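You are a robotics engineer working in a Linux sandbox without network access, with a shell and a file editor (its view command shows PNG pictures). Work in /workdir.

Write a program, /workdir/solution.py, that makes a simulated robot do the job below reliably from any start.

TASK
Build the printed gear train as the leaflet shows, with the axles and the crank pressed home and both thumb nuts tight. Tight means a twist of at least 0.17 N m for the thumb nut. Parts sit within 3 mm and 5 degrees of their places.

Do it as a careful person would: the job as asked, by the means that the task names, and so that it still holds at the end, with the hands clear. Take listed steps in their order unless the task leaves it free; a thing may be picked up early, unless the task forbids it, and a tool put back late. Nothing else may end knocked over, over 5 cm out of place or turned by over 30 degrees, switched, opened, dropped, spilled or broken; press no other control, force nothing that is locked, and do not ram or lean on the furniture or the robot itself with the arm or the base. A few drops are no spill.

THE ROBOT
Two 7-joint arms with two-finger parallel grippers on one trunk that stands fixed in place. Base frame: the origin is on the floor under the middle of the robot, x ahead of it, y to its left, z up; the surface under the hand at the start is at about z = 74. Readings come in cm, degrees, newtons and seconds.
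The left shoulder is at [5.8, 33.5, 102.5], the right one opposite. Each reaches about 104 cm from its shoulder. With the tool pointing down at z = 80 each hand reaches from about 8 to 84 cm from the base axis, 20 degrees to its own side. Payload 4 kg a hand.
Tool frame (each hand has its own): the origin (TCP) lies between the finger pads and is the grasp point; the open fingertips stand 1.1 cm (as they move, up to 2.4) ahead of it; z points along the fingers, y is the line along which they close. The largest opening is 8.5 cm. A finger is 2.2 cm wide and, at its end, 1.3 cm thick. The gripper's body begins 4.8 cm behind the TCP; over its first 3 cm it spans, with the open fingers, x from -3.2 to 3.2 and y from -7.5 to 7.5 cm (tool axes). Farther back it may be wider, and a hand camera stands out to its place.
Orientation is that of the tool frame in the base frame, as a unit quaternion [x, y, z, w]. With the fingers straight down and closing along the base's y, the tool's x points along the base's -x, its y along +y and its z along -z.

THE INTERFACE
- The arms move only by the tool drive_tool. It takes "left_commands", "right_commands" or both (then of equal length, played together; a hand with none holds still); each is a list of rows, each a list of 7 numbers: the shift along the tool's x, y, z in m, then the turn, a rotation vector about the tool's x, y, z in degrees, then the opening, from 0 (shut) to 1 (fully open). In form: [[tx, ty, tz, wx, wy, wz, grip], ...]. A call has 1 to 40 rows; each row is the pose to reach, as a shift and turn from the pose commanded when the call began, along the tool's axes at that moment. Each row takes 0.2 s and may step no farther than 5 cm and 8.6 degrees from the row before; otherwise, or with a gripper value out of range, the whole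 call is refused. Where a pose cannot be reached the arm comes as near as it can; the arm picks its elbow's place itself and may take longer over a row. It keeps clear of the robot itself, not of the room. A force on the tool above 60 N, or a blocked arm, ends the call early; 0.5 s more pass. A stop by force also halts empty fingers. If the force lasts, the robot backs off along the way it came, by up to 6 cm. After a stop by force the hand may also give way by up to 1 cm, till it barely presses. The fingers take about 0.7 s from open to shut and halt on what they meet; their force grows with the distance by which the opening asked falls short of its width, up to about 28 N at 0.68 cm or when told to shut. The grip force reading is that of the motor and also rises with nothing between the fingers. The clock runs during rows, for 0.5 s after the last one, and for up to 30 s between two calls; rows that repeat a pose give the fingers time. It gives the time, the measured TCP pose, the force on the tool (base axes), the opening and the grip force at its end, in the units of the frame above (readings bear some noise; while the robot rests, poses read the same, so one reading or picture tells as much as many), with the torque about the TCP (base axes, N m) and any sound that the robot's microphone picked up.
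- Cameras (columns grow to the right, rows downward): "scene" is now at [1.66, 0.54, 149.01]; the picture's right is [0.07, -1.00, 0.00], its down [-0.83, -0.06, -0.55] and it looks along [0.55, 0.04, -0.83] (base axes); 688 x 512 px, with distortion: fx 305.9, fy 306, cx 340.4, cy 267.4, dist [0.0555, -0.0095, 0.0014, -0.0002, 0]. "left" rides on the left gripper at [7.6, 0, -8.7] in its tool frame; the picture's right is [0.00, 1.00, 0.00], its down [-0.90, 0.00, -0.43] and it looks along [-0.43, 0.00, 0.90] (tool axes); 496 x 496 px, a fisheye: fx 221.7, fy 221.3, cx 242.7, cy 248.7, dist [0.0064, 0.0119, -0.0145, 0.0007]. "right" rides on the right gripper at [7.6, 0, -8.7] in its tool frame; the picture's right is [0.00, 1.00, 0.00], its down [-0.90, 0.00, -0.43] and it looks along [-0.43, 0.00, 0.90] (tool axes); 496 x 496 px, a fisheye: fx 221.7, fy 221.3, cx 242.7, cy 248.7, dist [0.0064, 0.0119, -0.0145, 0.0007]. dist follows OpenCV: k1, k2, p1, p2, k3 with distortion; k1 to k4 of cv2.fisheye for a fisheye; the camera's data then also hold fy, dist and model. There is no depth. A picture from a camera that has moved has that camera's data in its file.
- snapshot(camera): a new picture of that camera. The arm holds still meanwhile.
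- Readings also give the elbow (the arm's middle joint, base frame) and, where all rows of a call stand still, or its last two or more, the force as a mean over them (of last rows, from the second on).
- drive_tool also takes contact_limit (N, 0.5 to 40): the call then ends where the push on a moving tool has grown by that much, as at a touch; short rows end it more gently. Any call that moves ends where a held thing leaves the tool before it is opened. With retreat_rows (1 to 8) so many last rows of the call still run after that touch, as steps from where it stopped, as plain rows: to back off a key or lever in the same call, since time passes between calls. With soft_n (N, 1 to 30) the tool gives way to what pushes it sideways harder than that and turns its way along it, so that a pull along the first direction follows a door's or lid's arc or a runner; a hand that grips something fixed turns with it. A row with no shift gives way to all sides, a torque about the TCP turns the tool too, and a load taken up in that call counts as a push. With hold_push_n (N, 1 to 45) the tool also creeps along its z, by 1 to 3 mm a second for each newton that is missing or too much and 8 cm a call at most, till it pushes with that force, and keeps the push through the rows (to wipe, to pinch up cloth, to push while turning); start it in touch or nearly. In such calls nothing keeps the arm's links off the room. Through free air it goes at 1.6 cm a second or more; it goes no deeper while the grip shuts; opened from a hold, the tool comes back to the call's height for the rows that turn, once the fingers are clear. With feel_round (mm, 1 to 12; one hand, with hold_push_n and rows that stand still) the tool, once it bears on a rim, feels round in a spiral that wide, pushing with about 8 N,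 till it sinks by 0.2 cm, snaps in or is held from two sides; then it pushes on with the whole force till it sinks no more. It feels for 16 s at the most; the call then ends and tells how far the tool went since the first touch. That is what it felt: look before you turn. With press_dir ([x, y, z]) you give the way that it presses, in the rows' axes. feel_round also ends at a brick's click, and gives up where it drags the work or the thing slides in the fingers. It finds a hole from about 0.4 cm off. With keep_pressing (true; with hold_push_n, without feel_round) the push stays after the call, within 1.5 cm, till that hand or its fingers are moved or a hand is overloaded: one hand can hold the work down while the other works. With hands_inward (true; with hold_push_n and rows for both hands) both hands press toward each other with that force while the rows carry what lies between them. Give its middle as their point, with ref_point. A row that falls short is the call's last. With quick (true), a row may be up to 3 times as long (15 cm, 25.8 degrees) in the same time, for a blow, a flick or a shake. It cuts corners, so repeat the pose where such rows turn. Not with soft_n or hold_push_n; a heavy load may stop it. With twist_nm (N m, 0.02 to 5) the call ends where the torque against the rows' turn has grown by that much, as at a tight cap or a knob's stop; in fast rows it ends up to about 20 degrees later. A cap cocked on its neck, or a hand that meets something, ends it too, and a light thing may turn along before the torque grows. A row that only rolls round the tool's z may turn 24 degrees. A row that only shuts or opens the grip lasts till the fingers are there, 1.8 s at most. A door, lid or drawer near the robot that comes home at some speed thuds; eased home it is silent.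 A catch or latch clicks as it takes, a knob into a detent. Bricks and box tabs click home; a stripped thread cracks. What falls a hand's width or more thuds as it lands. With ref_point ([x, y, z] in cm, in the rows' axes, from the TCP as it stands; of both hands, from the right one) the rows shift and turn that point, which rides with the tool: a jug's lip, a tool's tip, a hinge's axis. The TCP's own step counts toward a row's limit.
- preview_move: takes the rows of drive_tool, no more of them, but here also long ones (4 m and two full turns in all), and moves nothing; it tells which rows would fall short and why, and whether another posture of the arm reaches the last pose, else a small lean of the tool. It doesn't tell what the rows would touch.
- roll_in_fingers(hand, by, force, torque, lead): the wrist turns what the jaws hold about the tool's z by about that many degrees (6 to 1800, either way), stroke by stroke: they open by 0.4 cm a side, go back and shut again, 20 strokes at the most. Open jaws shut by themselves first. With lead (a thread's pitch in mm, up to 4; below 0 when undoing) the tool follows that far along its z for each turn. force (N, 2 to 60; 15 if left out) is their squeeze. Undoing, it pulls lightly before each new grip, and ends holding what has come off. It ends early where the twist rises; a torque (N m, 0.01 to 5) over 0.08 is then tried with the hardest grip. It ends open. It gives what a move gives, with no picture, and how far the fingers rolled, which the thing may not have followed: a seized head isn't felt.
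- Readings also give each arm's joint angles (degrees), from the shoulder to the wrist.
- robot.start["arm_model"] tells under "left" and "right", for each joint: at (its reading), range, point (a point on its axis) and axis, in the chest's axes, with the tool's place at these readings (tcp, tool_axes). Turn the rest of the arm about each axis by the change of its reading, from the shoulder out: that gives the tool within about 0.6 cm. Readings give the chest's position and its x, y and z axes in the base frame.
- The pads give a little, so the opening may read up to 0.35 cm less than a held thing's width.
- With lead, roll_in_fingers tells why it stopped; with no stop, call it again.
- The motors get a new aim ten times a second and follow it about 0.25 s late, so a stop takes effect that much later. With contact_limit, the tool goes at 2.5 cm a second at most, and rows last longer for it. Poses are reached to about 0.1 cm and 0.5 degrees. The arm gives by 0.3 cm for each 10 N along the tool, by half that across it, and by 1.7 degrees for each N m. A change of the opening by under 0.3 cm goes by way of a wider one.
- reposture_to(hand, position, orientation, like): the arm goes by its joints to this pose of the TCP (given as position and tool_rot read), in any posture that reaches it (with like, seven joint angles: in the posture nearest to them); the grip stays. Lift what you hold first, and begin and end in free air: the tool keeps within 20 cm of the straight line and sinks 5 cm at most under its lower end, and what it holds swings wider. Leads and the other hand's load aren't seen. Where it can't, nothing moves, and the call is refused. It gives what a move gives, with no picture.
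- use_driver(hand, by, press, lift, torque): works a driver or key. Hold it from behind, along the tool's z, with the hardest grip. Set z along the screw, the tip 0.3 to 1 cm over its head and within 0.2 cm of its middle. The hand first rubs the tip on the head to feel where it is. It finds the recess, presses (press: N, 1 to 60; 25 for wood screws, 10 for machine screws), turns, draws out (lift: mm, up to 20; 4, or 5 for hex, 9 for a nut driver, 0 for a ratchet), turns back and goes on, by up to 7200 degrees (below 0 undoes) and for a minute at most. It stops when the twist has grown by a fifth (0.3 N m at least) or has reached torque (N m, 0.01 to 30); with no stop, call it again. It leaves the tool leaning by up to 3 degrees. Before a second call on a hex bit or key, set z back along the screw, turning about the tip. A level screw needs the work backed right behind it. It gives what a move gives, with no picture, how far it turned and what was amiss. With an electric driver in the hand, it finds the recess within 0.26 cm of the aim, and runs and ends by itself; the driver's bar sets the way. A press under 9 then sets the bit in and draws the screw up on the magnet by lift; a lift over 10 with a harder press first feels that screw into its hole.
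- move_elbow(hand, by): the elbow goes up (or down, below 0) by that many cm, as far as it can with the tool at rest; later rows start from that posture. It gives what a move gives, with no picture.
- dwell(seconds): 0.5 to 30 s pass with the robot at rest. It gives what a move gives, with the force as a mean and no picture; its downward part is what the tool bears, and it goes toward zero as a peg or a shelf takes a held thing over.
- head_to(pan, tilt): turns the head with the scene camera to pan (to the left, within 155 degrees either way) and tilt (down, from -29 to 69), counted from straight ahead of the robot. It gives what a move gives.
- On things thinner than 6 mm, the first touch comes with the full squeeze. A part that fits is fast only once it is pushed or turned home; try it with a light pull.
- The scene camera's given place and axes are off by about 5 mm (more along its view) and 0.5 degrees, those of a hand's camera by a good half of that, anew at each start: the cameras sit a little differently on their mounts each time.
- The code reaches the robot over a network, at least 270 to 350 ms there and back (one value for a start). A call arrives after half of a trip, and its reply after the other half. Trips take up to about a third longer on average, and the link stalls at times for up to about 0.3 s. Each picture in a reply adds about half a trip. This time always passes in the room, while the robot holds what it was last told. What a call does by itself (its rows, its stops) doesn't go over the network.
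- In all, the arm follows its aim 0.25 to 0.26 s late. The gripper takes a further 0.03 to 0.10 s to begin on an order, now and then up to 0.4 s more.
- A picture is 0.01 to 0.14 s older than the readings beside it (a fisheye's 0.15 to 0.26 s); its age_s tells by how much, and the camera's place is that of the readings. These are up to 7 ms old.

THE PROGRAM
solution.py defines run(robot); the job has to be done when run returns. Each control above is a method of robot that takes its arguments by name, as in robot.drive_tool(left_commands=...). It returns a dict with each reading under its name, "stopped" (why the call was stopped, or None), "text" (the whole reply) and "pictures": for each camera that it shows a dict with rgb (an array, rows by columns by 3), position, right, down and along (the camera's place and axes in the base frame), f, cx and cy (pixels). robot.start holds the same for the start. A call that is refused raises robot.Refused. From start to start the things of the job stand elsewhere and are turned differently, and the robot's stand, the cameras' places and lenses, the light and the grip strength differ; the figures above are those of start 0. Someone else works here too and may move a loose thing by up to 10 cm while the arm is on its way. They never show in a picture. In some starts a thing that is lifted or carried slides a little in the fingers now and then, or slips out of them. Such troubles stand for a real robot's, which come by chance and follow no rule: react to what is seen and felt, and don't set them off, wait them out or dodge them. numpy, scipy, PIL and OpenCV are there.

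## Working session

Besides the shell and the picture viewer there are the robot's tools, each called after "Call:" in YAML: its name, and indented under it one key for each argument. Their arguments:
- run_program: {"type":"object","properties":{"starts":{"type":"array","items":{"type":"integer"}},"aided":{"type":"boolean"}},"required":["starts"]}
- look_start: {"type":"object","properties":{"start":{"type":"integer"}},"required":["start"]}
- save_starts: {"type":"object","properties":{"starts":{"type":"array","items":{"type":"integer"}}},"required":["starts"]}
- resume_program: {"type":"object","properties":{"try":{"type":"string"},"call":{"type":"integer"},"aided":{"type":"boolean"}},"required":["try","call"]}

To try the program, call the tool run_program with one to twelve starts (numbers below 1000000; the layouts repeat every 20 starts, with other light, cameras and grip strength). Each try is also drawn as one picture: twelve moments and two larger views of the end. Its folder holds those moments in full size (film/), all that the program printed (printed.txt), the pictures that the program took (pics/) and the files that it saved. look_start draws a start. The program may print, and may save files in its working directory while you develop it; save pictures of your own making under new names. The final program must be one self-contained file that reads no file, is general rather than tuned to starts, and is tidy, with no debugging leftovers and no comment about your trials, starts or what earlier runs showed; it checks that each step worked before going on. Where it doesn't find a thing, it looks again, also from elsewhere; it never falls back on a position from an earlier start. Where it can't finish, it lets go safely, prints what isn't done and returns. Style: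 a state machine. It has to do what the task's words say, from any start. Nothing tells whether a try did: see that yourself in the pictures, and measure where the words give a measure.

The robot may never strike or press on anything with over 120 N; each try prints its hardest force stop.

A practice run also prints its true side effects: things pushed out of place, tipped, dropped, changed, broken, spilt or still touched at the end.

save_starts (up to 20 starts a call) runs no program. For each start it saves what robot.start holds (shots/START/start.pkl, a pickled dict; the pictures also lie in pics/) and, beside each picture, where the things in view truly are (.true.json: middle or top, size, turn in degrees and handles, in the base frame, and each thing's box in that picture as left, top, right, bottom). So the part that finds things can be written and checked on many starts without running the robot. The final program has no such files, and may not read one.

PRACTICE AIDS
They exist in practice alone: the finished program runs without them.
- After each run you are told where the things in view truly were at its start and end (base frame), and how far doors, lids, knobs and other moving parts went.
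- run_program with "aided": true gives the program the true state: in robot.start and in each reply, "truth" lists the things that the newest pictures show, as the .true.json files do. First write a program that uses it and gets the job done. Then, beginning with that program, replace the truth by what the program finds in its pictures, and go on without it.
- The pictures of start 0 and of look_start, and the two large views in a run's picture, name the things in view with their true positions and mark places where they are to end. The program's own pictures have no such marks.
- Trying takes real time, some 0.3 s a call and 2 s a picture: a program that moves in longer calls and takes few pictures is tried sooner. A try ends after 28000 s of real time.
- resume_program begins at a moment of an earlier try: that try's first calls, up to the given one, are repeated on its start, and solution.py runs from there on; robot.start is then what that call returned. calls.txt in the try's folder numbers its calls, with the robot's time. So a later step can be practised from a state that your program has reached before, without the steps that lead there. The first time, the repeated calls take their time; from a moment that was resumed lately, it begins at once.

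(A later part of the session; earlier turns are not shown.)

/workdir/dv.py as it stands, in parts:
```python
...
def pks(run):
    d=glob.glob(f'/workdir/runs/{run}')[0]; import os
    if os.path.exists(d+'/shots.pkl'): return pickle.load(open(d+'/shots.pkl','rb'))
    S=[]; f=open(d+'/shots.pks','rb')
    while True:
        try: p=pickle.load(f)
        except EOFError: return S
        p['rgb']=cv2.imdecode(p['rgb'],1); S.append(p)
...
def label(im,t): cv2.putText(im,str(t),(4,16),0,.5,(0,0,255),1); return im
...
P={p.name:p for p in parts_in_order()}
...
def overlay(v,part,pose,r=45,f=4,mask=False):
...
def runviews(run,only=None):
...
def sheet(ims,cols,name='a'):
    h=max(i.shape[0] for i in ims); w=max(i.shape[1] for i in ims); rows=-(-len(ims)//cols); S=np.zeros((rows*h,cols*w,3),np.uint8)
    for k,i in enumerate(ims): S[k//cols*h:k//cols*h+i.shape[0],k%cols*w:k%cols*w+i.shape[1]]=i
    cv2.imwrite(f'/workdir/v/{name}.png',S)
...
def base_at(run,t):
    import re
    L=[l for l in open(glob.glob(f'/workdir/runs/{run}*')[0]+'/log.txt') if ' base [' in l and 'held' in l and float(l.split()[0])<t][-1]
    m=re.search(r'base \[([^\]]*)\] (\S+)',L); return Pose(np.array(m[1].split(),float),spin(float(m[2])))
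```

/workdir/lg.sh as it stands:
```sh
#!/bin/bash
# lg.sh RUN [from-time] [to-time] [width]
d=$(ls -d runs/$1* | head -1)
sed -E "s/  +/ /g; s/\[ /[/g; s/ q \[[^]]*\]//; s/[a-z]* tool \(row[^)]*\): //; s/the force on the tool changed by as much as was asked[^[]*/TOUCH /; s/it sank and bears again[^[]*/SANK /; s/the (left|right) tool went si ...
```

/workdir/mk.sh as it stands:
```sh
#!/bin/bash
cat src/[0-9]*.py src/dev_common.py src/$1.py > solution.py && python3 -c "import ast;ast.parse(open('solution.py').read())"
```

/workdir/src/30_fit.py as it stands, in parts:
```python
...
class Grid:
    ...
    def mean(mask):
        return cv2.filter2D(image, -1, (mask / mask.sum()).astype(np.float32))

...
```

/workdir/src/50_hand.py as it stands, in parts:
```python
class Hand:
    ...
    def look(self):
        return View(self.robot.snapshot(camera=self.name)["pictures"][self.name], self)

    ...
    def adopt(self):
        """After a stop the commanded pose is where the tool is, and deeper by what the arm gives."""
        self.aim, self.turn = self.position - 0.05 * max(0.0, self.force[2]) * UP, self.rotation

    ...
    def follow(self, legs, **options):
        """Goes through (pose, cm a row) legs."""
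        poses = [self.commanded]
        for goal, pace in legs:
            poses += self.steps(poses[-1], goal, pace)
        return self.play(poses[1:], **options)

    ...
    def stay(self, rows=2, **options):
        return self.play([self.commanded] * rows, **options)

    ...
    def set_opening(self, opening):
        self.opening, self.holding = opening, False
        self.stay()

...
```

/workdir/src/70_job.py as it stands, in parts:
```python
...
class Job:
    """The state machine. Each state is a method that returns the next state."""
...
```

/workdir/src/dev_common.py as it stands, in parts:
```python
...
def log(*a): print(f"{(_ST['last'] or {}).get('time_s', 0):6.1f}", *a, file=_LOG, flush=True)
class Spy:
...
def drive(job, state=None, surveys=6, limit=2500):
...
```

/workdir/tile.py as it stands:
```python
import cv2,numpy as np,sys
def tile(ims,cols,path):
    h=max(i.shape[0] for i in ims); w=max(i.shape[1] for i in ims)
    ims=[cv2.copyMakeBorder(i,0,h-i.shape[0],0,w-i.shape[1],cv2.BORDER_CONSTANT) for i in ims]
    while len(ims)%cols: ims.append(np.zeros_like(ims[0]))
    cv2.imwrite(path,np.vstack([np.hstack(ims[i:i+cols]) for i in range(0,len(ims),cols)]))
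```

View /workdir/v/a.png

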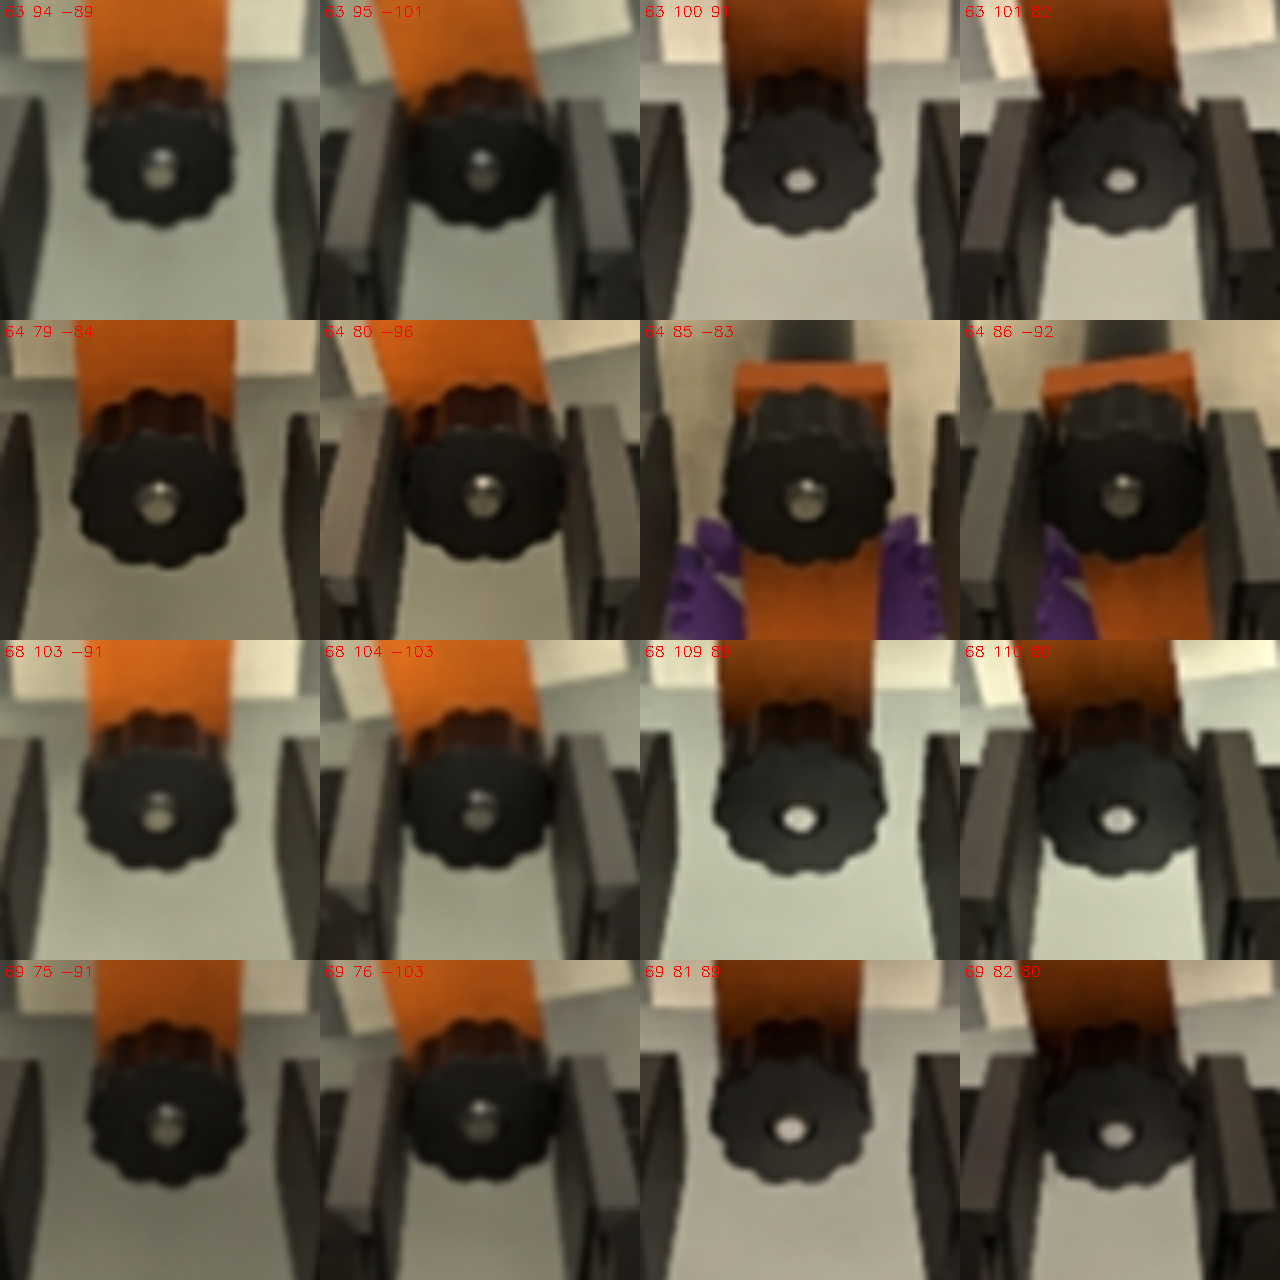

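```bash
cd /workdir && cat > src/dev_nut.py <<'E'
class J(Job):
    def choose(self):
        self.bench.parts = [p for p in self.bench.parts if p.kind in ('pillar', 'bridge', 'nut') and p.name != 'thumb nut 2']
        return Job.choose(self)
    def base_yaw(self):
        self.hand.look(); T = [t for t in _ST['truth'] if 'base' in t['name']]
        log('TW truth', [(t['centre'], t.get('yaw')) for t in T])
    def tighten(self):
        hand = self.hand; total = 0
        for stroke in range(5):
            self.base_yaw(); home = hand.commanded
            hand.set_opening(0)
            for k in range(1, 10):
                hand.reply = self.robot.drive_tool(**{hand.name + '_commands': [[0, 0, 0, 0, 0, 2.0 * j, 0] for j in (1, 2, 3, 4, 5)]})
                ms = [hand.moment[2]]; heard = 'heard' in hand.reply['text']; total += 10
                for _ in range(3): hand.stay(1); ms.append(hand.moment[2])
                log('TW ramp', total, np.array(ms), round(np.mean(ms), 2), round(hand.position[2], 2), heard)
                if k % 3 == 0: self.base_yaw()
            hand.adopt(); hand.set_opening(3.5); hand.follow([(home, 1)])
        return self.finish
def run(robot):
    drive(J(Spy(robot)))
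E
./mk.sh dev_nut
```

```text
(no output)
```

Call:
run_program:
  starts: [63,64,68,69]
  aided: true

```text
start 63: the program ran to its end; ended at 762 s after 335 calls; force stops 0; side effects: none; picture: runs/018_start63/film.png
truly, at the start (base frame, cm): gear train base middle [35.7, 9.0, 77.9], turned -89.0 degrees; bridge pillar middle [54.1, -14.6, 75.9], turned 173.0 degrees; bridge pillar middle [50.3, -11.3, 75.9], turned -137.0 degrees; drive pinion middle [44.2, 32.8, 77.0], turned 114.0 degrees; double gear middle [35.7, -17.0, 74.9], turned 51.0 degrees; double gear middle [33.6, 27.7, 74.9], turned 106.0 degrees; gear spacer middle [60.8, -20.4, 74.4], turned -76.0 degrees; double gear middle [34.1, -25.6, 74.9], turned 79.0 degrees; gear spacer middle [27.8, 13.5, 74.9], turned 1.0 degrees; output gear middle [41.9, 42.9, 74.5], turned -161.0 degrees; gear spacer middle [29.5, -14.3, 75.3], turned -98.0 degrees; gear bridge middle [54.4, 10.9, 75.9], turned -91.0 degrees; steel axle middle [49.5, 24.0, 77.4], turned 89.0 degrees; steel axle middle [49.4, 20.4, 77.4], turned 89.0 degrees; steel axle middle [49.4, 16.8, 77.4], turned 89.0 degrees; steel axle middle [49.4, 13.2, 77.4], turned 89.0 degrees
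truly, at the end (base frame, cm): gear train base middle [35.8, 9.2, 77.9], turned -90.0 degrees; bridge pillar middle [35.9, -2.7, 77.9], turned 173.0 degrees; bridge pillar middle [35.8, 21.2, 77.9], turned -137.0 degrees; drive pinion middle [41.2, 23.8, 76.1], turned 160.0 degrees; double gear middle [35.7, -17.0, 74.9], turned 51.0 degrees; double gear middle [33.6, 27.7, 74.9], turned 106.0 degrees; gear spacer middle [60.8, -20.4, 74.4], turned -76.0 degrees; double gear middle [34.1, -25.6, 74.9], turned 79.0 degrees; gear spacer middle [27.8, 13.5, 74.9], turned 1.0 degrees; output gear middle [41.9, 42.9, 74.5], turned -161.0 degrees; gear spacer middle [29.5, -14.3, 75.3], turned -98.0 degrees; gear bridge middle [35.8, 9.3, 80.2], turned -90.0 degrees; steel axle middle [42.6, 21.5, 77.4], turned 90.0 degrees; steel axle middle [42.7, 17.9, 77.4], turned 88.0 degrees; steel axle middle [42.8, 14.3, 77.4], turned 88.0 degrees; steel axle middle [42.9, 10.7, 77.4], turned 93.0 degrees
The gear train is built.

start 64: the program ran to its end; ended at 338 s after 133 calls; force stops 0; side effects: gt pillar0 is still touched; picture: runs/018_start64/film.png
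truly, at the start (base frame, cm): gear train base middle [36.6, 18.9, 77.9], turned -83.0 degrees; bridge pillar middle [54.1, -10.4, 74.8], turned -178.0 degrees; bridge pillar middle [56.3, -20.5, 75.9], turned -111.0 degrees; drive pinion middle [51.2, 36.8, 77.0], turned -48.0 degrees; double gear middle [35.4, -11.0, 74.9], turned -142.0 degrees; double gear middle [52.8, 44.5, 74.9], turned -141.0 degrees; gear spacer middle [29.9, -0.3, 74.4], turned 4.0 degrees; double gear middle [45.7, -20.7, 74.9], turned -91.0 degrees; gear spacer middle [60.9, 26.0, 74.9], turned 66.0 degrees; output gear middle [34.9, 41.2, 74.5], turned -24.0 degrees; gear spacer middle [37.9, -2.6, 75.3], turned -167.0 degrees; gear bridge middle [54.5, 8.7, 75.9], turned -90.0 degrees; steel axle middle [49.3, 21.7, 77.4], turned 90.0 degrees; steel axle middle [49.3, 18.1, 77.4], turned 90.0 degrees; steel axle middle [49.4, 14.5, 77.4], turned 90.0 degrees; steel axle middle [49.4, 10.9, 77.4], turned 90.0 degrees
truly, at the end (base frame, cm): gear train base middle [36.6, 18.9, 77.9], turned -83.0 degrees; bridge pillar middle [46.0, -46.0, 95.1], turned -151.0 degrees; bridge pillar middle [56.3, -20.5, 75.9], turned -111.0 degrees; drive pinion middle [51.2, 36.8, 77.0], turned -48.0 degrees; double gear middle [35.4, -11.0, 74.9], turned -142.0 degrees; double gear middle [52.8, 44.5, 74.9], turned -141.0 degrees; gear spacer middle [29.9, -0.3, 74.4], turned 4.0 degrees; double gear middle [45.7, -20.7, 74.9], turned -91.0 degrees; gear spacer middle [60.9, 26.0, 74.9], turned 66.0 degrees; output gear middle [34.9, 41.2, 74.5], turned -24.0 degrees; gear spacer middle [37.9, -2.6, 75.3], turned -167.0 degrees; gear bridge middle [54.5, 8.7, 75.9], turned -90.0 degrees;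 steel axle middle [49.3, 21.7, 77.4], turned 90.0 degrees; steel axle middle [49.3, 18.1, 77.4], turned 90.0 degrees; steel axle middle [49.4, 14.5, 77.4], turned 90.0 degrees; steel axle middle [49.4, 10.9, 77.4], turned 90.0 degrees
158s pick Setback: the fingers met something beside the pillar 1.
276s set_down Setback: the right hand cannot reach its goal.
282s set_down Setback: the right hand cannot reach its goal.
286s set_down Setback: the right hand cannot reach its goal.
290s set_down Setback: the right hand cannot reach its goal.
293s set_down Setback: the right hand cannot reach its goal.
296s set_down Setback: the right hand cannot reach its goal.
299s set_down Setback: the right hand cannot reach its goal.
303s set_down Setback: the right hand cannot reach its goal.
306s set_down Setback: the right hand cannot reach its goal.
309s set_down Setback: the right hand cannot reach its goal.
312s set_down Setback: the right hand cannot reach its goal.
315s set_down Setback: the right hand cannot reach its goal.
318s set_down Setback: the right hand cannot reach its goal.
321s set_down Setback: the right hand cannot reach its goal.
Not done: pillar 1, pillar 2, bridge, thumb nut 1

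start 68: the program ran to its end; ended at 732 s after 340 calls; force stops 0; side effects: none; picture: runs/018_start68/film.png
truly, at the start (base frame, cm): gear train base middle [46.1, -3.7, 77.9], turned -91.0 degrees; bridge pillar middle [69.5, 8.2, 75.9], turned -13.0 degrees; bridge pillar middle [36.5, 3.9, 75.9], turned 89.0 degrees; drive pinion middle [59.7, 19.9, 77.0], turned 31.0 degrees; double gear middle [62.9, -28.7, 74.9], turned -6.0 degrees; double gear middle [49.2, 18.8, 74.9], turned -146.0 degrees; gear spacer middle [70.2, -4.0, 74.4], turned -47.0 degrees; double gear middle [47.2, -32.9, 74.9], turned 29.0 degrees; gear spacer middle [72.2, 15.2, 74.9], turned -84.0 degrees; output gear middle [55.2, 27.6, 74.5], turned -179.0 degrees; gear spacer middle [43.6, -22.0, 75.3], turned 2.0 degrees; gear bridge middle [63.9, -7.0, 75.9], turned -90.0 degrees; steel axle middle [58.8, 6.0, 77.4], turned 90.0 degrees; steel axle middle [58.8, 2.4, 77.4], turned 90.0 degrees; steel axle middle [58.8, -1.2, 77.4], turned 90.0 degrees; steel axle middle [58.8, -4.8, 77.4], turned 90.0 degrees
truly, at the end (base frame, cm): gear train base middle [45.8, -3.5, 77.9], turned -90.0 degrees; bridge pillar middle [45.7, 8.5, 77.9], turned -13.0 degrees; bridge pillar middle [45.9, -15.5, 77.9], turned 75.0 degrees; drive pinion middle [59.7, 19.9, 77.0], turned 31.0 degrees; double gear middle [62.9, -28.7, 74.9], turned -6.0 degrees; double gear middle [49.2, 18.8, 74.9], turned -146.0 degrees; gear spacer middle [70.2, -4.0, 74.4], turned -47.0 degrees; double gear middle [47.2, -32.9, 74.9], turned 29.0 degrees; gear spacer middle [72.2, 15.2, 74.9], turned -84.0 degrees; output gear middle [55.2, 27.6, 74.5], turned -179.0 degrees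; gear spacer middle [43.6, -22.0, 75.3], turned 2.0 degrees; gear bridge middle [45.8, -3.6, 80.2], turned -90.0 degrees; steel axle middle [54.5, 7.1, 77.4], turned 96.0 degrees; steel axle middle [54.0, 3.5, 77.4], turned 97.0 degrees; steel axle middle [54.2, -0.1, 77.4], turned 97.0 degrees; steel axle middle [54.1, -3.9, 77.4], turned 98.0 degrees
The gear train is built.

start 69: the program ran to its end; ended at 864 s after 407 calls; force stops 0; side effects: gt holder tipped; picture: runs/018_start69/film.png
truly, at the start (base frame, cm): gear train base middle [36.9, -1.4, 77.9], turned -91.0 degrees; bridge pillar middle [66.0, -9.5, 75.9], turned 26.0 degrees; bridge pillar middle [60.7, -28.2, 75.9], turned -94.0 degrees; drive pinion middle [36.3, 24.5, 77.0], turned -124.0 degrees; double gear middle [37.9, -25.8, 74.9], turned -59.0 degrees; double gear middle [39.1, 32.7, 74.9], turned 122.0 degrees; gear spacer middle [43.7, -34.0, 74.4], turned -58.0 degrees; double gear middle [50.3, -24.7, 74.9], turned -171.0 degrees; gear spacer middle [36.0, 17.5, 74.9], turned -168.0 degrees; output gear middle [57.7, 29.1, 74.5], turned -68.0 degrees; gear spacer middle [48.3, -34.2, 75.3], turned 125.0 degrees; gear bridge middle [59.2, -1.5, 75.9], turned -89.0 degrees; steel axle middle [53.9, 11.5, 77.4], turned 91.0 degrees; steel axle middle [54.0, 7.9, 77.4], turned 91.0 degrees; steel axle middle [54.0, 4.3, 77.4], turned 91.0 degrees; steel axle middle [54.1, 0.7, 77.4], turned 91.0 degrees
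truly, at the end (base frame, cm): gear train base middle [36.9, -1.4, 77.9], turned -92.0 degrees; bridge pillar middle [37.2, 10.5, 77.9], turned 24.0 degrees; bridge pillar middle [36.6, -13.4, 77.9], turned -102.0 degrees; drive pinion middle [36.3, 24.5, 77.0], turned -124.0 degrees; double gear middle [37.9, -25.8, 74.9], turned -59.0 degrees; double gear middle [39.1, 32.7, 74.9], turned 122.0 degrees; gear spacer middle [43.7, -34.0, 74.4], turned -58.0 degrees; double gear middle [50.3, -24.7, 74.9], turned -171.0 degrees; gear spacer middle [36.0, 17.5, 74.9], turned -168.0 degrees; output gear middle [57.7, 29.1, 74.5], turned -68.0 degrees; gear spacer middle [48.3, -34.2, 75.3], turned 125.0 degrees; gear bridge middle [36.9, -1.5, 80.2], turned -92.0 degrees; steel axle middle [41.8, 10.1, 75.6], turned -89.0 degrees; steel axle middle [41.8, 8.1, 75.6], turned 87.0 degrees; steel axle middle [44.4, 7.3, 74.4], turned 85.0 degrees; steel axle middle [43.5, 4.0, 74.9], turned 82.0 degrees
254s find_standing Setback: the thumb nut 1 is not where it was.
321s find_standing Setback: the thumb nut 1 has moved.
The gear train is built.
```

```bash
cd /workdir && for s in 63 68 69; do echo "--- $s"; grep -E "roll_in" runs/018_start$s/log.txt | sed -E "s/  +/ /g; s/\{.*lead': 1.0\}//; s/F \[.*q \[[^]]*\]//"; grep -E "TW" runs/018_start$s/log.txt | sed -E "s/  +/ /g; s/\[ /[/" | awk '/truth/{print " | base", $NF; next}{printf "%s: %s %s %s%s; ", $4, $5, $(NF-2), $(NF-1), ($NF=="True"?" HEARD":"")}'; done; grep -h heard runs/018_*/log.txt | grep -o "heard[^]]*" | sort | uniq -c
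```

```text
--- 63
 342.4 l roll_in_fingers  [34.3 21.12 83.62]  ['fingers rolled: 720.0', 'strokes: 6']
 404.5 l roll_in_fingers  [34.48 21.11 83.31]  ['fingers rolled: 720.0', 'strokes: 6']
 467.2 l roll_in_fingers  [34.76 21.24 83.33]  ['fingers rolled: 720.0', 'strokes: 6']
 482.0 l roll_in_fingers  [35.21 21.2 83.52]  the twist at the wrist rose to the torque asked for ['fingers rolled: 1.0', 'strokes: 2']
 | base -88.0)]
10: [0.32 0.19 83.51; 20: [0.47 0.28 83.51; 30: [0.26 0.13 83.52;  | base -88.0)]
40: [0.32 0.18 83.52; 50: [0.39 0.19 83.52; 60: [0.31 0.18 83.52;  | base -88.0)]
70: [0.41 0.23 83.51; 80: [0.24 0.02 83.51; 90: [0.43 0.14 83.52;  | base -88.0)]
 | base -88.0)]
100: [0.32 0.19 83.54; 110: [0.41 0.26 83.54; 120: [0.35 0.21 83.55;  | base -88.0)]
130: [0.23 0.1 83.57; 140: [0.45 0.25 83.58; 150: [0.21 0.08 83.57;  | base -88.0)]
160: [0.34 0.19 83.56; 170: [0.3 0.02 83.55; 180: [0.41 0.12 83.54;  | base -88.0)]
 | base -88.0)]
190: [0.35 0.2 83.54; 200: [0.38 0.18 83.53; 210: [0.42 0.26 83.54;  | base -89.0)]
220: [0.22 0.1 83.6; 230: [0.43 0.21 83.63; 240: [0.23 0.11 83.61;  | base -89.0)]
250: [0.35 0.23 83.61; 260: [0.38 0.22 83.61; 270: [0.23 0.1 83.61;  | base -89.0)]
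 | base -89.0)]
280: [0.39 0.25 83.57; 290: [0.24 0.17 83.58; 300: [0.49 0.25 83.58;  | base -89.0)]
310: [0.28 0.17 83.56; 320: [0.32 0.13 83.54; 330: [0.37 0.26 83.55;  | base -89.0)]
340: [0.3 0.18 83.54; 350: [0.49 0.18 83.52; 360: [0.2 0.01 83.51;  | base -89.0)]
 | base -89.0)]
370: [0.44 0.3 83.64; 380: [0.31 0.21 83.64; 390: [0.42 0.25 83.63;  | base -89.0)]
400: [0.37 0.27 83.59; 410: [0.21 0.15 83.6; 420: [0.39 0.29 83.59;  | base -89.0)]
430: [0.3 0.24 83.57; 440: [0.41 0.32 83.59; 450: [0.35 0.21 83.57;  | base -90.0)]
--- 68
 323.3 l roll_in_fingers  [46.28 8.45 83.69]  ['fingers rolled: 720.0', 'strokes: 6']
 383.3 l roll_in_fingers  [46.27 8.31 83.34]  ['fingers rolled: 720.0', 'strokes: 6']
 444.0 l roll_in_fingers  [46.32 8.39 83.26]  ['fingers rolled: 720.0', 'strokes: 6']
 457.8 l roll_in_fingers  [46.29 8.4 83.52]  the twist at the wrist rose to the torque asked for ['fingers rolled: 1.0', 'strokes: 2']
 | base -91.0)]
10: [0.18 0.13 83.5; 20: [0.36 0.22 83.5; 30: [0.28 0.08 83.51;  | base -91.0)]
40: [0.19 0.1 83.53; 50: [0.28 0.16 83.53; 60: [0.24 0.11 83.53;  | base -91.0)]
70: [0.33 0.19 83.53; 80: [0.12 0.01 83.52; 90: [0.32 0.12 83.52;  | base -91.0)]
 | base -91.0)]
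100: [0.18 0.08 83.57; 110: [0.32 0.19 83.57; 120: [0.31 0.18 83.59;  | base -91.0)]
130: [0.14 0.02 83.6; 140: [0.28 0.16 83.6; 150: [0.2 0.12 83.6;  | base -91.0)]
160: [0.33 0.24 83.59; 170: [0.24 0.11 83.58; 180: [0.16 0.08 83.56;  | base -91.0)]
 | base -91.0)]
190: [0.32 0.17 83.53; 200: [0.2 0.18 83.54; 210: [0.35 0.18 83.53;  | base -91.0)]
220: [0.16 0.08 83.55; 230: [0.25 0.18 83.54; 240: [0.22 0.14 83.54;  | base -91.0)]
250: [0.37 0.2 83.53; 260: [0.27 0.08 83.53; 270: [0.19 0.06 83.52;  | base -91.0)]
 | base -91.0)]
280: [0.26 0.15 83.55; 290: [0.21 0.09 83.53; 300: [0.38 0.25 83.54;  | base -90.0)]
310: [0.2 0.04 83.53; 320: [0.22 0.15 83.52; 330: [0.28 0.12 83.52;  | base -90.0)]
340: [0.24 0.18 83.51; 350: [0.33 0.18 83.51; 360: [0.13 0.0 83.52;  | base -90.0)]
 | base -90.0)]
370: [0.28 0.14 83.54; 380: [0.25 0.16 83.53; 390: [0.32 0.22 83.54;  | base -90.0)]
400: [0.25 0.16 83.54; 410: [0.16 0.09 83.55; 420: [0.35 0.22 83.54;  | base -90.0)]
430: [0.25 0.14 83.52; 440: [0.34 0.2 83.54; 450: [0.21 0.1 83.52;  | base -90.0)]
--- 69
 462.8 r roll_in_fingers  [37.15 10.56 83.61]  ['fingers rolled: 720.0', 'strokes: 5']
 527.3 r roll_in_fingers  [37.18 10.56 82.98]  ['fingers rolled: 720.0', 'strokes: 7']
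 598.7 r roll_in_fingers  [37.16 10.55 83.07]  the twist at the wrist rose to the torque asked for ['fingers rolled: 687.0', 'strokes: 7']
 | base -91.0)]
10: [0.05 0.02 83.05; 20: [0.23 0.13 83.08; 30: [0.04 0.04 83.09;  | base -91.0)]
40: [0.05 0.01 83.09; 50: [0.14 0.07 83.08; 60: [0.14 0.08 83.08;  | base -91.0)]
70: [0.17 0.1 83.08; 80: [0.07 0.01 83.08; 90: [0.14 0.09 83.06;  | base -91.0)]
 | base -91.0)]
100: [0.11 0.05 83.06; 110: [0.18 0.07 83.04; 120: [0.09 0.02 83.03;  | base -91.0)]
130: [0.12 0.06 83.02; 140: [0.2 0.13 83.03; 150: [0.14 0.04 83.04;  | base -91.0)]
160: [0.16 0.13 83.04; 170: [0.18 0.09 83.03; 180: [0.24 0.1 83.04;  | base -91.0)]
 | base -91.0)]
190: [0.18 0.1 83.15; 200: [0.2 0.14 83.12; 210: [0.12 0.08 83.1;  | base -91.0)]
220: [0.05 0.01 83.08; 230: [0.2 0.11 83.08; 240: [0.13 0.05 83.1;  | base -91.0)]
250: [0.16 0.12 83.1; 260: [0.12 0.05 83.09; 270: [0.16 0.08 83.1;  | base -91.0)]
 | base -91.0)]
280: [0.16 0.11 83.08; 290: [0.14 0.06 83.06; 300: [0.15 0.08 83.05;  | base -91.0)]
310: [0.09 0.02 83.05; 320: [0.2 0.07 83.03; 330: [0.08 0.05 83.04;  | base -91.0)]
340: [0.19 0.1 83.04; 350: [0.1 0.07 83.07; 360: [0.1 0.06 83.08;  | base -91.0)]
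 | base -91.0)]
370: [0.2 0.14 83.08; 380: [0.13 0.08 83.05; 390: [0.16 0.09 83.05;  | base -91.0)]
400: [0.11 0.11 83.06; 410: [0.16 0.08 83.07; 420: [0.16 0.11 83.08;  | base -92.0)]
430: [0.18 0.06 83.08; 440: [0.15 0.09 83.08; 450: [0.09 0.06 83.08;  | base -92.0)]
```

```bash
cd /workdir && grep -h "CHECK" runs/017_*/log.txt | sed -E "s/\[ */[/" | awk '{n=$3" "$4; if ($4 ~ /^\[/) n=$3; s[n]=s[n]" "$(NF-1)" "$NF} END{for(k in s) if (k !~ /axle/) print k, s[k]}' | sed -E 's/[a-z]+ \[/[/g' | cut -c1-420 | sort
cat > t18.py <<'E'
from dv import *
ims=[]
for s,tag in ((62,'check blue spacer'),(66,'check blue spacer'),(71,'check blue spacer'),(63,'check blue spacer'),(68,'check green gear'),(62,'check yellow gear')):
    run=f'017_start{s}'; S=pks(run); i=[i for i,p in enumerate(S) if p['tag']==tag][0]
    v=[v for v in runviews(run,[i]) if v][0]; part=P[tag[6:]]; pose=base_at(run,v.p['t'])*part.seat
    ims+=[label(overlay(v,part,pose,40,4),f'{s} {tag}'),overlay(v,part,pose,40,4,True)]
sheet(ims,4)
E
python3 t18.py
```

```text
blue gear  [-0.14 0.79] [0.05 0.78] [-0.08 0.78] [-0.23 0.79] [-0.16 0.79] 0.8 ] [-0.1 0.78] [-0.02 0.79] [0.02 0.78]
blue spacer  [0.36 0.74] [0.58 0.69] [0.95 0.57] [0.55 0.65] [0.55 0.69] [0.4 0.78] [0.88 0.51] [0.46 0.72] [0.31 0.73] [0.56 0.69] [0.5 0.72] [0.29 0.77] [1.03 0.57]
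bridge  133. ] 113. ] 113. ] 113. ] 130. ] 125. ] 139. ] 132. ] 125. ]
crank  0.9 ] [-0.14 0.92] [-0.03 0.88] [-0.29 0.79] [0.31 0.78] [0.09 0.84] [0.29 0.93] [-0.08 0.91] [0.27 0.82]
green gear  [-0.19 0.89] [-0.29 0.91] [-0.18 0.89] [-0.13 0.89] [-0.22 0.88] 0.9 ] [0.55 0.76] [-0.11 0.89] [-0.17 0.89]
green spacer  [0.3 0.75] [0.41 0.71] [0.27 0.63] [0.19 0.81] [0.09 0.85] [0.39 0.58] 0.6 ] 0.7 ] [0.4 0.69] [0.19 0.79] [0.32 0.72]
output gear  [-0.11 0.79] [-0.09 0.81] [-0.18 0.78] [-0.36 0.79] [0.19 0.76] [0.05 0.79] [-0.1 0.79] 0.8 ] 0.8 ]
pillar 1  [-0.1 0.81] [-0.09 0.75] [-0.27 0.78] [-0.08 0.79] [-0.09 0.79] [-0.09 0.79] [0. 0.79] [-0.32 0.81] [0.04 0.81]
pillar 2  [0.31 0.83] [-0.01 0.81] [-0.1 0.74] [0.1 0.8] [0.01 0.81] [-0.1 0.82] [-0.01 0.79] [-0. 0.81] [0.03 0.82]
pinion  [-0.1 0.88] [-0.18 0.88] [-0.11 0.84] [-0.12 0.88] [0.04 0.88] [-0.23 0.84] [-0.19 0.89] [-0.08 0.87] [-0.04 0.87] [-0.05 0.88]
purple spacer  [0.3 0.7] 0.7 ] [0.59 0.62] [0.63 0.66] [0.59 0.74] [0.5 0.59] [0.41 0.66] [0.38 0.69] [0.35 0.73] [0.56 0.67]
thumb nut  [0.15 0.82] [0.03 0.89] 0.8 ] [-0. 0.9] 0.8 ] [0.02 0.84] [0.02 0.84] [0.13 0.85] [0.07 0.86] [-0.19 0.89] [0.11 0.85] [-0.09 0.85] [0.16 0.82] [-0.03 0.88] [0.07 0.83] [0.07 0.88] [0.25 0.82] [-0. 0.92]
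yellow gear  [0.07 0.74] [0.05 0.78] [0.82 0.78] [-0.01 0.73] [0.16 0.78] [-0.11 0.91] [0.88 0.74] [0.92 0.76] [0.77 0.91] [0.92 0.79] [0.79 0.92] [0.96 0.92] [0.9 0.91] [0.94 0.76] [0.93 0.74] [0.94 0.78] [0.87 0.73] [0.85 0.92] [0.81 0.92] [0.93 0.74] [-0.14 0.71] [-0.02 0.75] [-0.03 0.75] [0.03 0.75]
```

View /workdir/v/a.png

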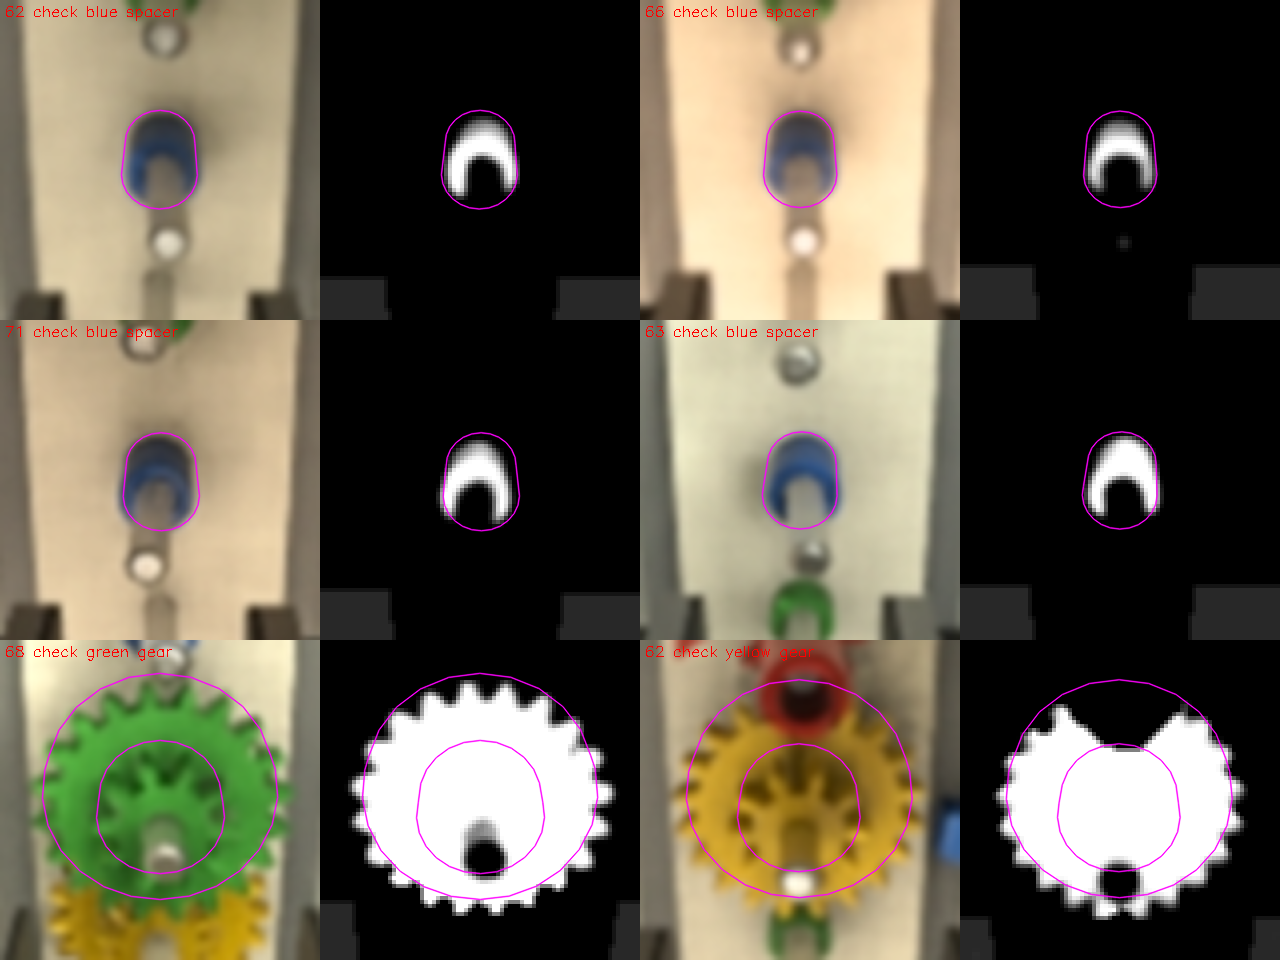

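```bash
cd /workdir && ./lg.sh 017_start62 985 1130 170 | grep -vE "snap|LOOSE"; echo; ./lg.sh 017_start68 495 560 170 | grep -vE "snap|LOOSE"
```

```text
 985.9 r 7 [32.92 -43.4 79.27] F [0.1 0.3 0. ] M [-0.01 0.03 0.02] w 4.27 
 985.9 found [32.95 -43.7 74.9 ] 0.0 0.0 true ([32.9, -43.6, 74.9], 0)
 985.9 == pick yellow gear
 987.9 r 1 [33.02 -43.65 79.18] F [-0.6 -1. 0.5] M [0.01 -0.03 0.01] w 4.27 
 990.0 r 6 {cl: 4} [33.04 -43.77 77.33] F [-0.6 -0.5 -0.7] M [-0.03 0.02 -0.04] w 4.27 
 991.8 r 2 [33. -43.76 77.37] F [0.2 0.6 0. ] M [-0.01 -0.04 0.02] w 2.91 
 993.3 r 3 {cl: 12} [32.89 -43.83 78.65] F [-0.1 0.4 -0.1] M [-0.02 0.03 0. ] w 2.91 
 993.3 grasp right (2.92, 1.0, 0.0, 90.0, True) 0 True 1.2
 993.3 == offer yellow gear
 999.5 r 26 [41.37 -4.71 85.43] F [-0.3 0.6 -0.5] M [0.01 0.01 0.04] w 2.91 
1002.0 r 4 {cl: 4} [41.22 -4.49 84.61] F [0.6 -1.2 0.2] M [0.01 -0.02 0. ] w 2.91 
1002.0 base [41.14 -8.46 74. ] -90.25 true ([41.1, -8.4, 77.9], -90.0) held [-0.16 0. 3.37] [-155.88 -90. 0. ] goal [41.15 -4.55 79.32]
1002.0 == enter yellow gear
1004.2 r 10 {cl: 2.5} [41.1 -4.42 84.16] F [0.1 0.3 -0.2] M [0.01 -0.04 -0.04] w 2.91 stopped in row 6 (right hand): TOUCH 
1021.7 r 4 {push: 5, feel: 4} [41.22 -4.44 84.13] F [-0.5 0.9 2.9] M [-0.04 -0.01 0.02] w 2.91 ['[0.06, -0.09, -0.01]']
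1021.7 !! TROUBLE Trouble the yellow gear does not go in
1021.7 GAP enter yellow gear 4.81
1021.7 == recover yellow gear
1024.2 r 4 {cl: 8} [41.15 -4.65 84.79] F [0.6 -0.1 -0.3] M [0.03 -0.02 -0.04] w 2.91 
1024.2 == offer yellow gear
1026.1 r 5 [41.12 -4.62 85.42] F [-0.4 0.2 -0.3] M [0. -0.04 0.04] w 2.91 
1028.7 r 4 {cl: 4} [41.07 -4.56 84.72] F [0.6 -0.5 -0.7] M [-0.01 -0.02 -0.01] w 2.91 
1029.8 r 1 [41.09 -4.58 84.61] F [0.4 -0.1 0.6] M [0. 0.01 0. ] w 2.91 
1029.8 base [41.14 -8.46 74. ] -90.29 true ([41.1, -8.4, 77.9], -90.0) held [-0.16 0. 3.37] [-155.88 -90. 0. ] goal [41.16 -4.55 79.32]
1029.8 == enter yellow gear
1032.8 r 10 {cl: 2.5} [41.25 -4.56 83.66] F [-0.3 0.1 0.1] M [-0.01 0.01 -0.01] w 2.91 
1032.8 GAP enter yellow gear 4.34
1032.8 == lower yellow gear
1034.7 r 25 {cl: 2.8} [41.23 -4.55 82.72] F [-0.2 -0.6 -1.8] M [-0.04 0. 0.02] w 2.91 stopped in row 5 (right hand): TOUCH 
1043.6 r 40 [41.07 -4.52 82.58] F [-0.1 -0.8 -1. ] M [-0.02 0.02 0. ] w 2.91 
1045.0 r 21 {cl: 2.8} [41.1 -4.54 82.58] F [0.3 -0.8 0.3] M [-0.04 0.04 0.01] w 2.91 stopped in row 2 (right hand): TOUCH 
1053.9 r 40 [41.09 -4.53 82.42] F [-0.4 -1.1 2.7] M [-0.07 -0.02 0.01] w 2.91 
1055.5 r 21 {cl: 2.8} [41.15 -4.61 81.73] F [-0.3 -2. -1.3] M [-0.03 0.03 0.03] w 2.91 stopped in row 4 (right hand): TOUCH 
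1055.5 GAP lower yellow gear 2.41
1055.5 == check yellow gear
1057.0 r 2 [41.1 -4.49 81.75] F [-0.9 0.1 0.1] M [0.01 0.01 -0.03] w 4.03 
1058.5 r 3 [41.27 -4.63 86.01] F [0.2 -0.7 -0.2] M [-0.03 0.02 0.04] w 4.03 
1058.5 !! TROUBLE Misplaced the yellow gear is not on its seat
1058.5 CHECK yellow gear [0.82 0.78]
1058.5 == recover yellow gear
1060.9 r 2 [41.28 -4.62 85.98] F [-0.8 0. 0.6] M [0.02 -0.01 -0.01] w 5.11 
1060.9 == inspect yellow gear
1062.8 r 5 [37.54 -11.15 86.28] F [-0.9 -0.5 -0.1] M [0. 0. 0.02] w 5.11 
1067.8 r 17 [37.54 -4.12 85.81] F [0. 0.4 0.2] M [0.01 0.02 0.02] w 8.54 
1072.4 r 15 [41.68 -1.07 85.95] F [-0.1 -0.4 -0.5] M [0.01 0. 0. ] w 8.54 
1077.0 r 15 [44.83 -5.37 85.96] F [-0.5 0.1 0.2] M [0.03 0.01 0.02] w 8.54 
1077.0 found [41.16 -4.68 77.76] 0.0 -137.7 true ([41.1, -4.7, 77.8], 2)
1077.0 cpu 4.5
1077.0 == pick yellow gear
1087.0 r 19 [41.09 -4.75 81.91] F [-0.3 0.5 -0.3] M [-0.03 -0.02 -0.01] w 4.3 
1089.2 r 6 {cl: 4} [41.13 -4.64 80.22] F [-0.1 -0.1 0.1] M [-0.02 -0.01 0. ] w 4.3 
1090.9 r 2 [41.14 -4.63 80.26] F [-0.2 0. -1. ] M [0.01 -0.01 0.02] w 2.87 
1092.4 r 3 {cl: 12} [41.19 -4.65 81.66] F [0.4 -0.3 -0.4] M [0.01 0.03 0.03] w 2.87 
1092.4 grasp right (2.92, 1.0, 0.0, 90.0, True) 0 True 0.2
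1092.4 == offer yellow gear
1094.9 r 8 [41.08 -4.59 85.36] F [0.2 0.5 1.1] M [0. -0.02 0.03] w 2.87 
1097.4 r 4 {cl: 4} [41.2 -4.48 84.76] F [-0.4 -0.6 -0.9] M [-0.02 -0.02 0.04] w 2.87 
1097.4 base [41.14 -8.44 74. ] -90.29 true ([41.1, -8.4, 77.9], -90.0) held [-0.22 0. 3.4 ] [90. -155.88 0. ] goal [41.16 -4.47 79.35]
1097.4 == enter yellow gear
1100.4 r 10 {cl: 2.5} [41.13 -4.55 83.74] F [0.1 0.5 -0.5] M [0. 0.03 -0.02] w 2.87 
1100.4 GAP enter yellow gear 4.39
1100.4 == lower yellow gear
1102.1 r 25 {cl: 2.8} [41.08 -4.43 83.14] F [1.2 1.2 0. ] M [-0.04 -0.01 -0.01] w 2.87 stopped in row 4 (right hand): TOUCH 
1111.0 r 40 [41.18 -4.51 82.98] F [-0.4 0.2 -1.1] M [0.01 -0.02 -0.01] w 2.87 
1112.3 r 23 {cl: 2.8} [41.2 -4.51 82.81] F [-1. -1. -1.] M [-0.05 0.01 0.01] w 2.87 stopped in row 2 (right hand): TOUCH 
1121.2 r 40 [41.24 -4.49 82.66] F [0. -0.7 0.6] M [-0.03 0.02 -0.01] w 2.87 
1123.1 r 22 {cl: 2.8} [41.24 -4.55 82.14] F [-0.6 0.5 0.4] M [0. 0.01 0.02] w 2.87 stopped in row 4 (right hand): TOUCH 
1123.1 GAP lower yellow gear 2.79
1123.1 == check yellow gear
1125.1 r 2 [41.24 -4.55 82.15] F [0.1 0.7 0.2] M [0.03 0.04 0. ] w 3.92 
1126.6 r 3 [41.34 -4.46 86.05] F [-0.4 1.2 0.5] M [-0.04 0.02 0.02] w 3.92 
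1126.6 CHECK yellow gear [-0.01 0.73]
1126.6 == choose yellow gear
1126.6 == find green gear

 496.1 l 10 {cl: 2.5} [46.05 -3.51 84.1 ] F [-0.4 0.5 -0.8] M [-0.01 -0.01 0.01] w 2.95 stopped in row 7 (left hand): TOUCH 
 507.8 l 4 {push: 5, feel: 4} [45.89 -3.74 80.95] F [0.5 -0.1 0.5] M [0.02 0. 0.02] w 2.95 stopped in row 4 (left hand): SANK ['[-0.19, -0.16, -3.14]']
 507.8 GAP enter green gear 0.8
 507.8 == lower green gear
 509.7 l 13 {cl: 2.8} [45.98 -3.71 80.97] F [-1.1 -1. 0.4] M [-0.01 -0.01 0. ] w 2.95 stopped in row 5 (left hand): TOUCH 
 511.4 l 5 {cl: 4} [46.02 -3.66 81.01] F [0.9 -0.5 0.3] M [-0.03 0.01 0. ] w 2.95 stopped in row 4 (left hand): TOUCH 
 511.4 GAP lower green gear 0.86
 511.4 == check green gear
 512.8 l 2 [45.93 -3.67 81. ] F [0.7 0.5 0.7] M [0.04 0.03 0. ] w 4.04 
 514.5 l 4 [46.06 -3.66 85.96] F [0.3 0.2 1. ] M [-0.01 -0.01 0.02] w 4.04 
 514.5 !! TROUBLE Misplaced the green gear is not on its seat
 514.5 CHECK green gear [0.55 0.76]
 514.5 == recover green gear
 516.6 l 2 [46.03 -3.68 85.94] F [0.4 0.3 -0.7] M [-0.03 0. 0. ] w 5.11 
 516.6 == inspect green gear
 518.2 l 3 [46.05 3.85 86.25] F [0.2 -0.3 0.2] M [0.04 0.02 0.05] w 5.11 
 522.3 l 13 [42.39 -4.26 85.86] F [0.4 0.6 -0.5] M [0.01 0. 0.03] w 8.5 
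 526.7 l 15 [46.68 -7.35 85.84] F [0.6 0.5 -0.7] M [0.02 -0.01 0.04] w 8.5 
 531.1 l 15 [49.76 -3.03 86.03] F [-0.1 0.2 0.9] M [-0.03 0.02 0. ] w 8.5 
 531.1 found [46.04 -3.69 78.43] 0.0 -53.7 true ([46.0, -3.7, 78.6], 2)
 531.1 cpu 4.5
 531.1 == pick green gear
 541.8 l 23 [45.97 46.03 98.03] F [0.9 0.9 -0.1] M [-0.02 0.02 -0.03] w 8.5 
 545.7 r 15 [46.07 -3.58 82.62] F [-0.4 -0.5 -0.5] M [-0.03 0.02 0.03] w 4.28 
 547.9 r 6 {cl: 4} [46.13 -3.65 80.76] F [-0.1 0.1 0.4] M [0.03 0. 0.02] w 4.28 
 549.6 r 2 [46.1 -3.6 81.17] F [-1.8 -0.2 7.8] M [-0.01 0.07 -0.02] w 0.81 
 549.6 !! TROUBLE Lost the fingers did not close on the green gear
 549.6 grasp right (2.92, 1.0, 0.0, 90.0, True) 0 True 0.2
 549.6 == recover green gear
 551.6 r 2 [46.1 -3.6 81.17] F [-0.1 -0.2 0. ] M [0.01 -0.01 -0.02] w 3.93 
 553.3 r 4 [46.06 -3.55 85.96] F [-0.4 0.9 -0.4] M [-0.01 0.02 0.01] w 3.93 
 553.3 == survey green gear
 556.6 r 12 [42.33 -3.07 85.88] F [-0.6 -0.4 -0.9] M [-0.03 -0.02 0.01] w 8.48 
```

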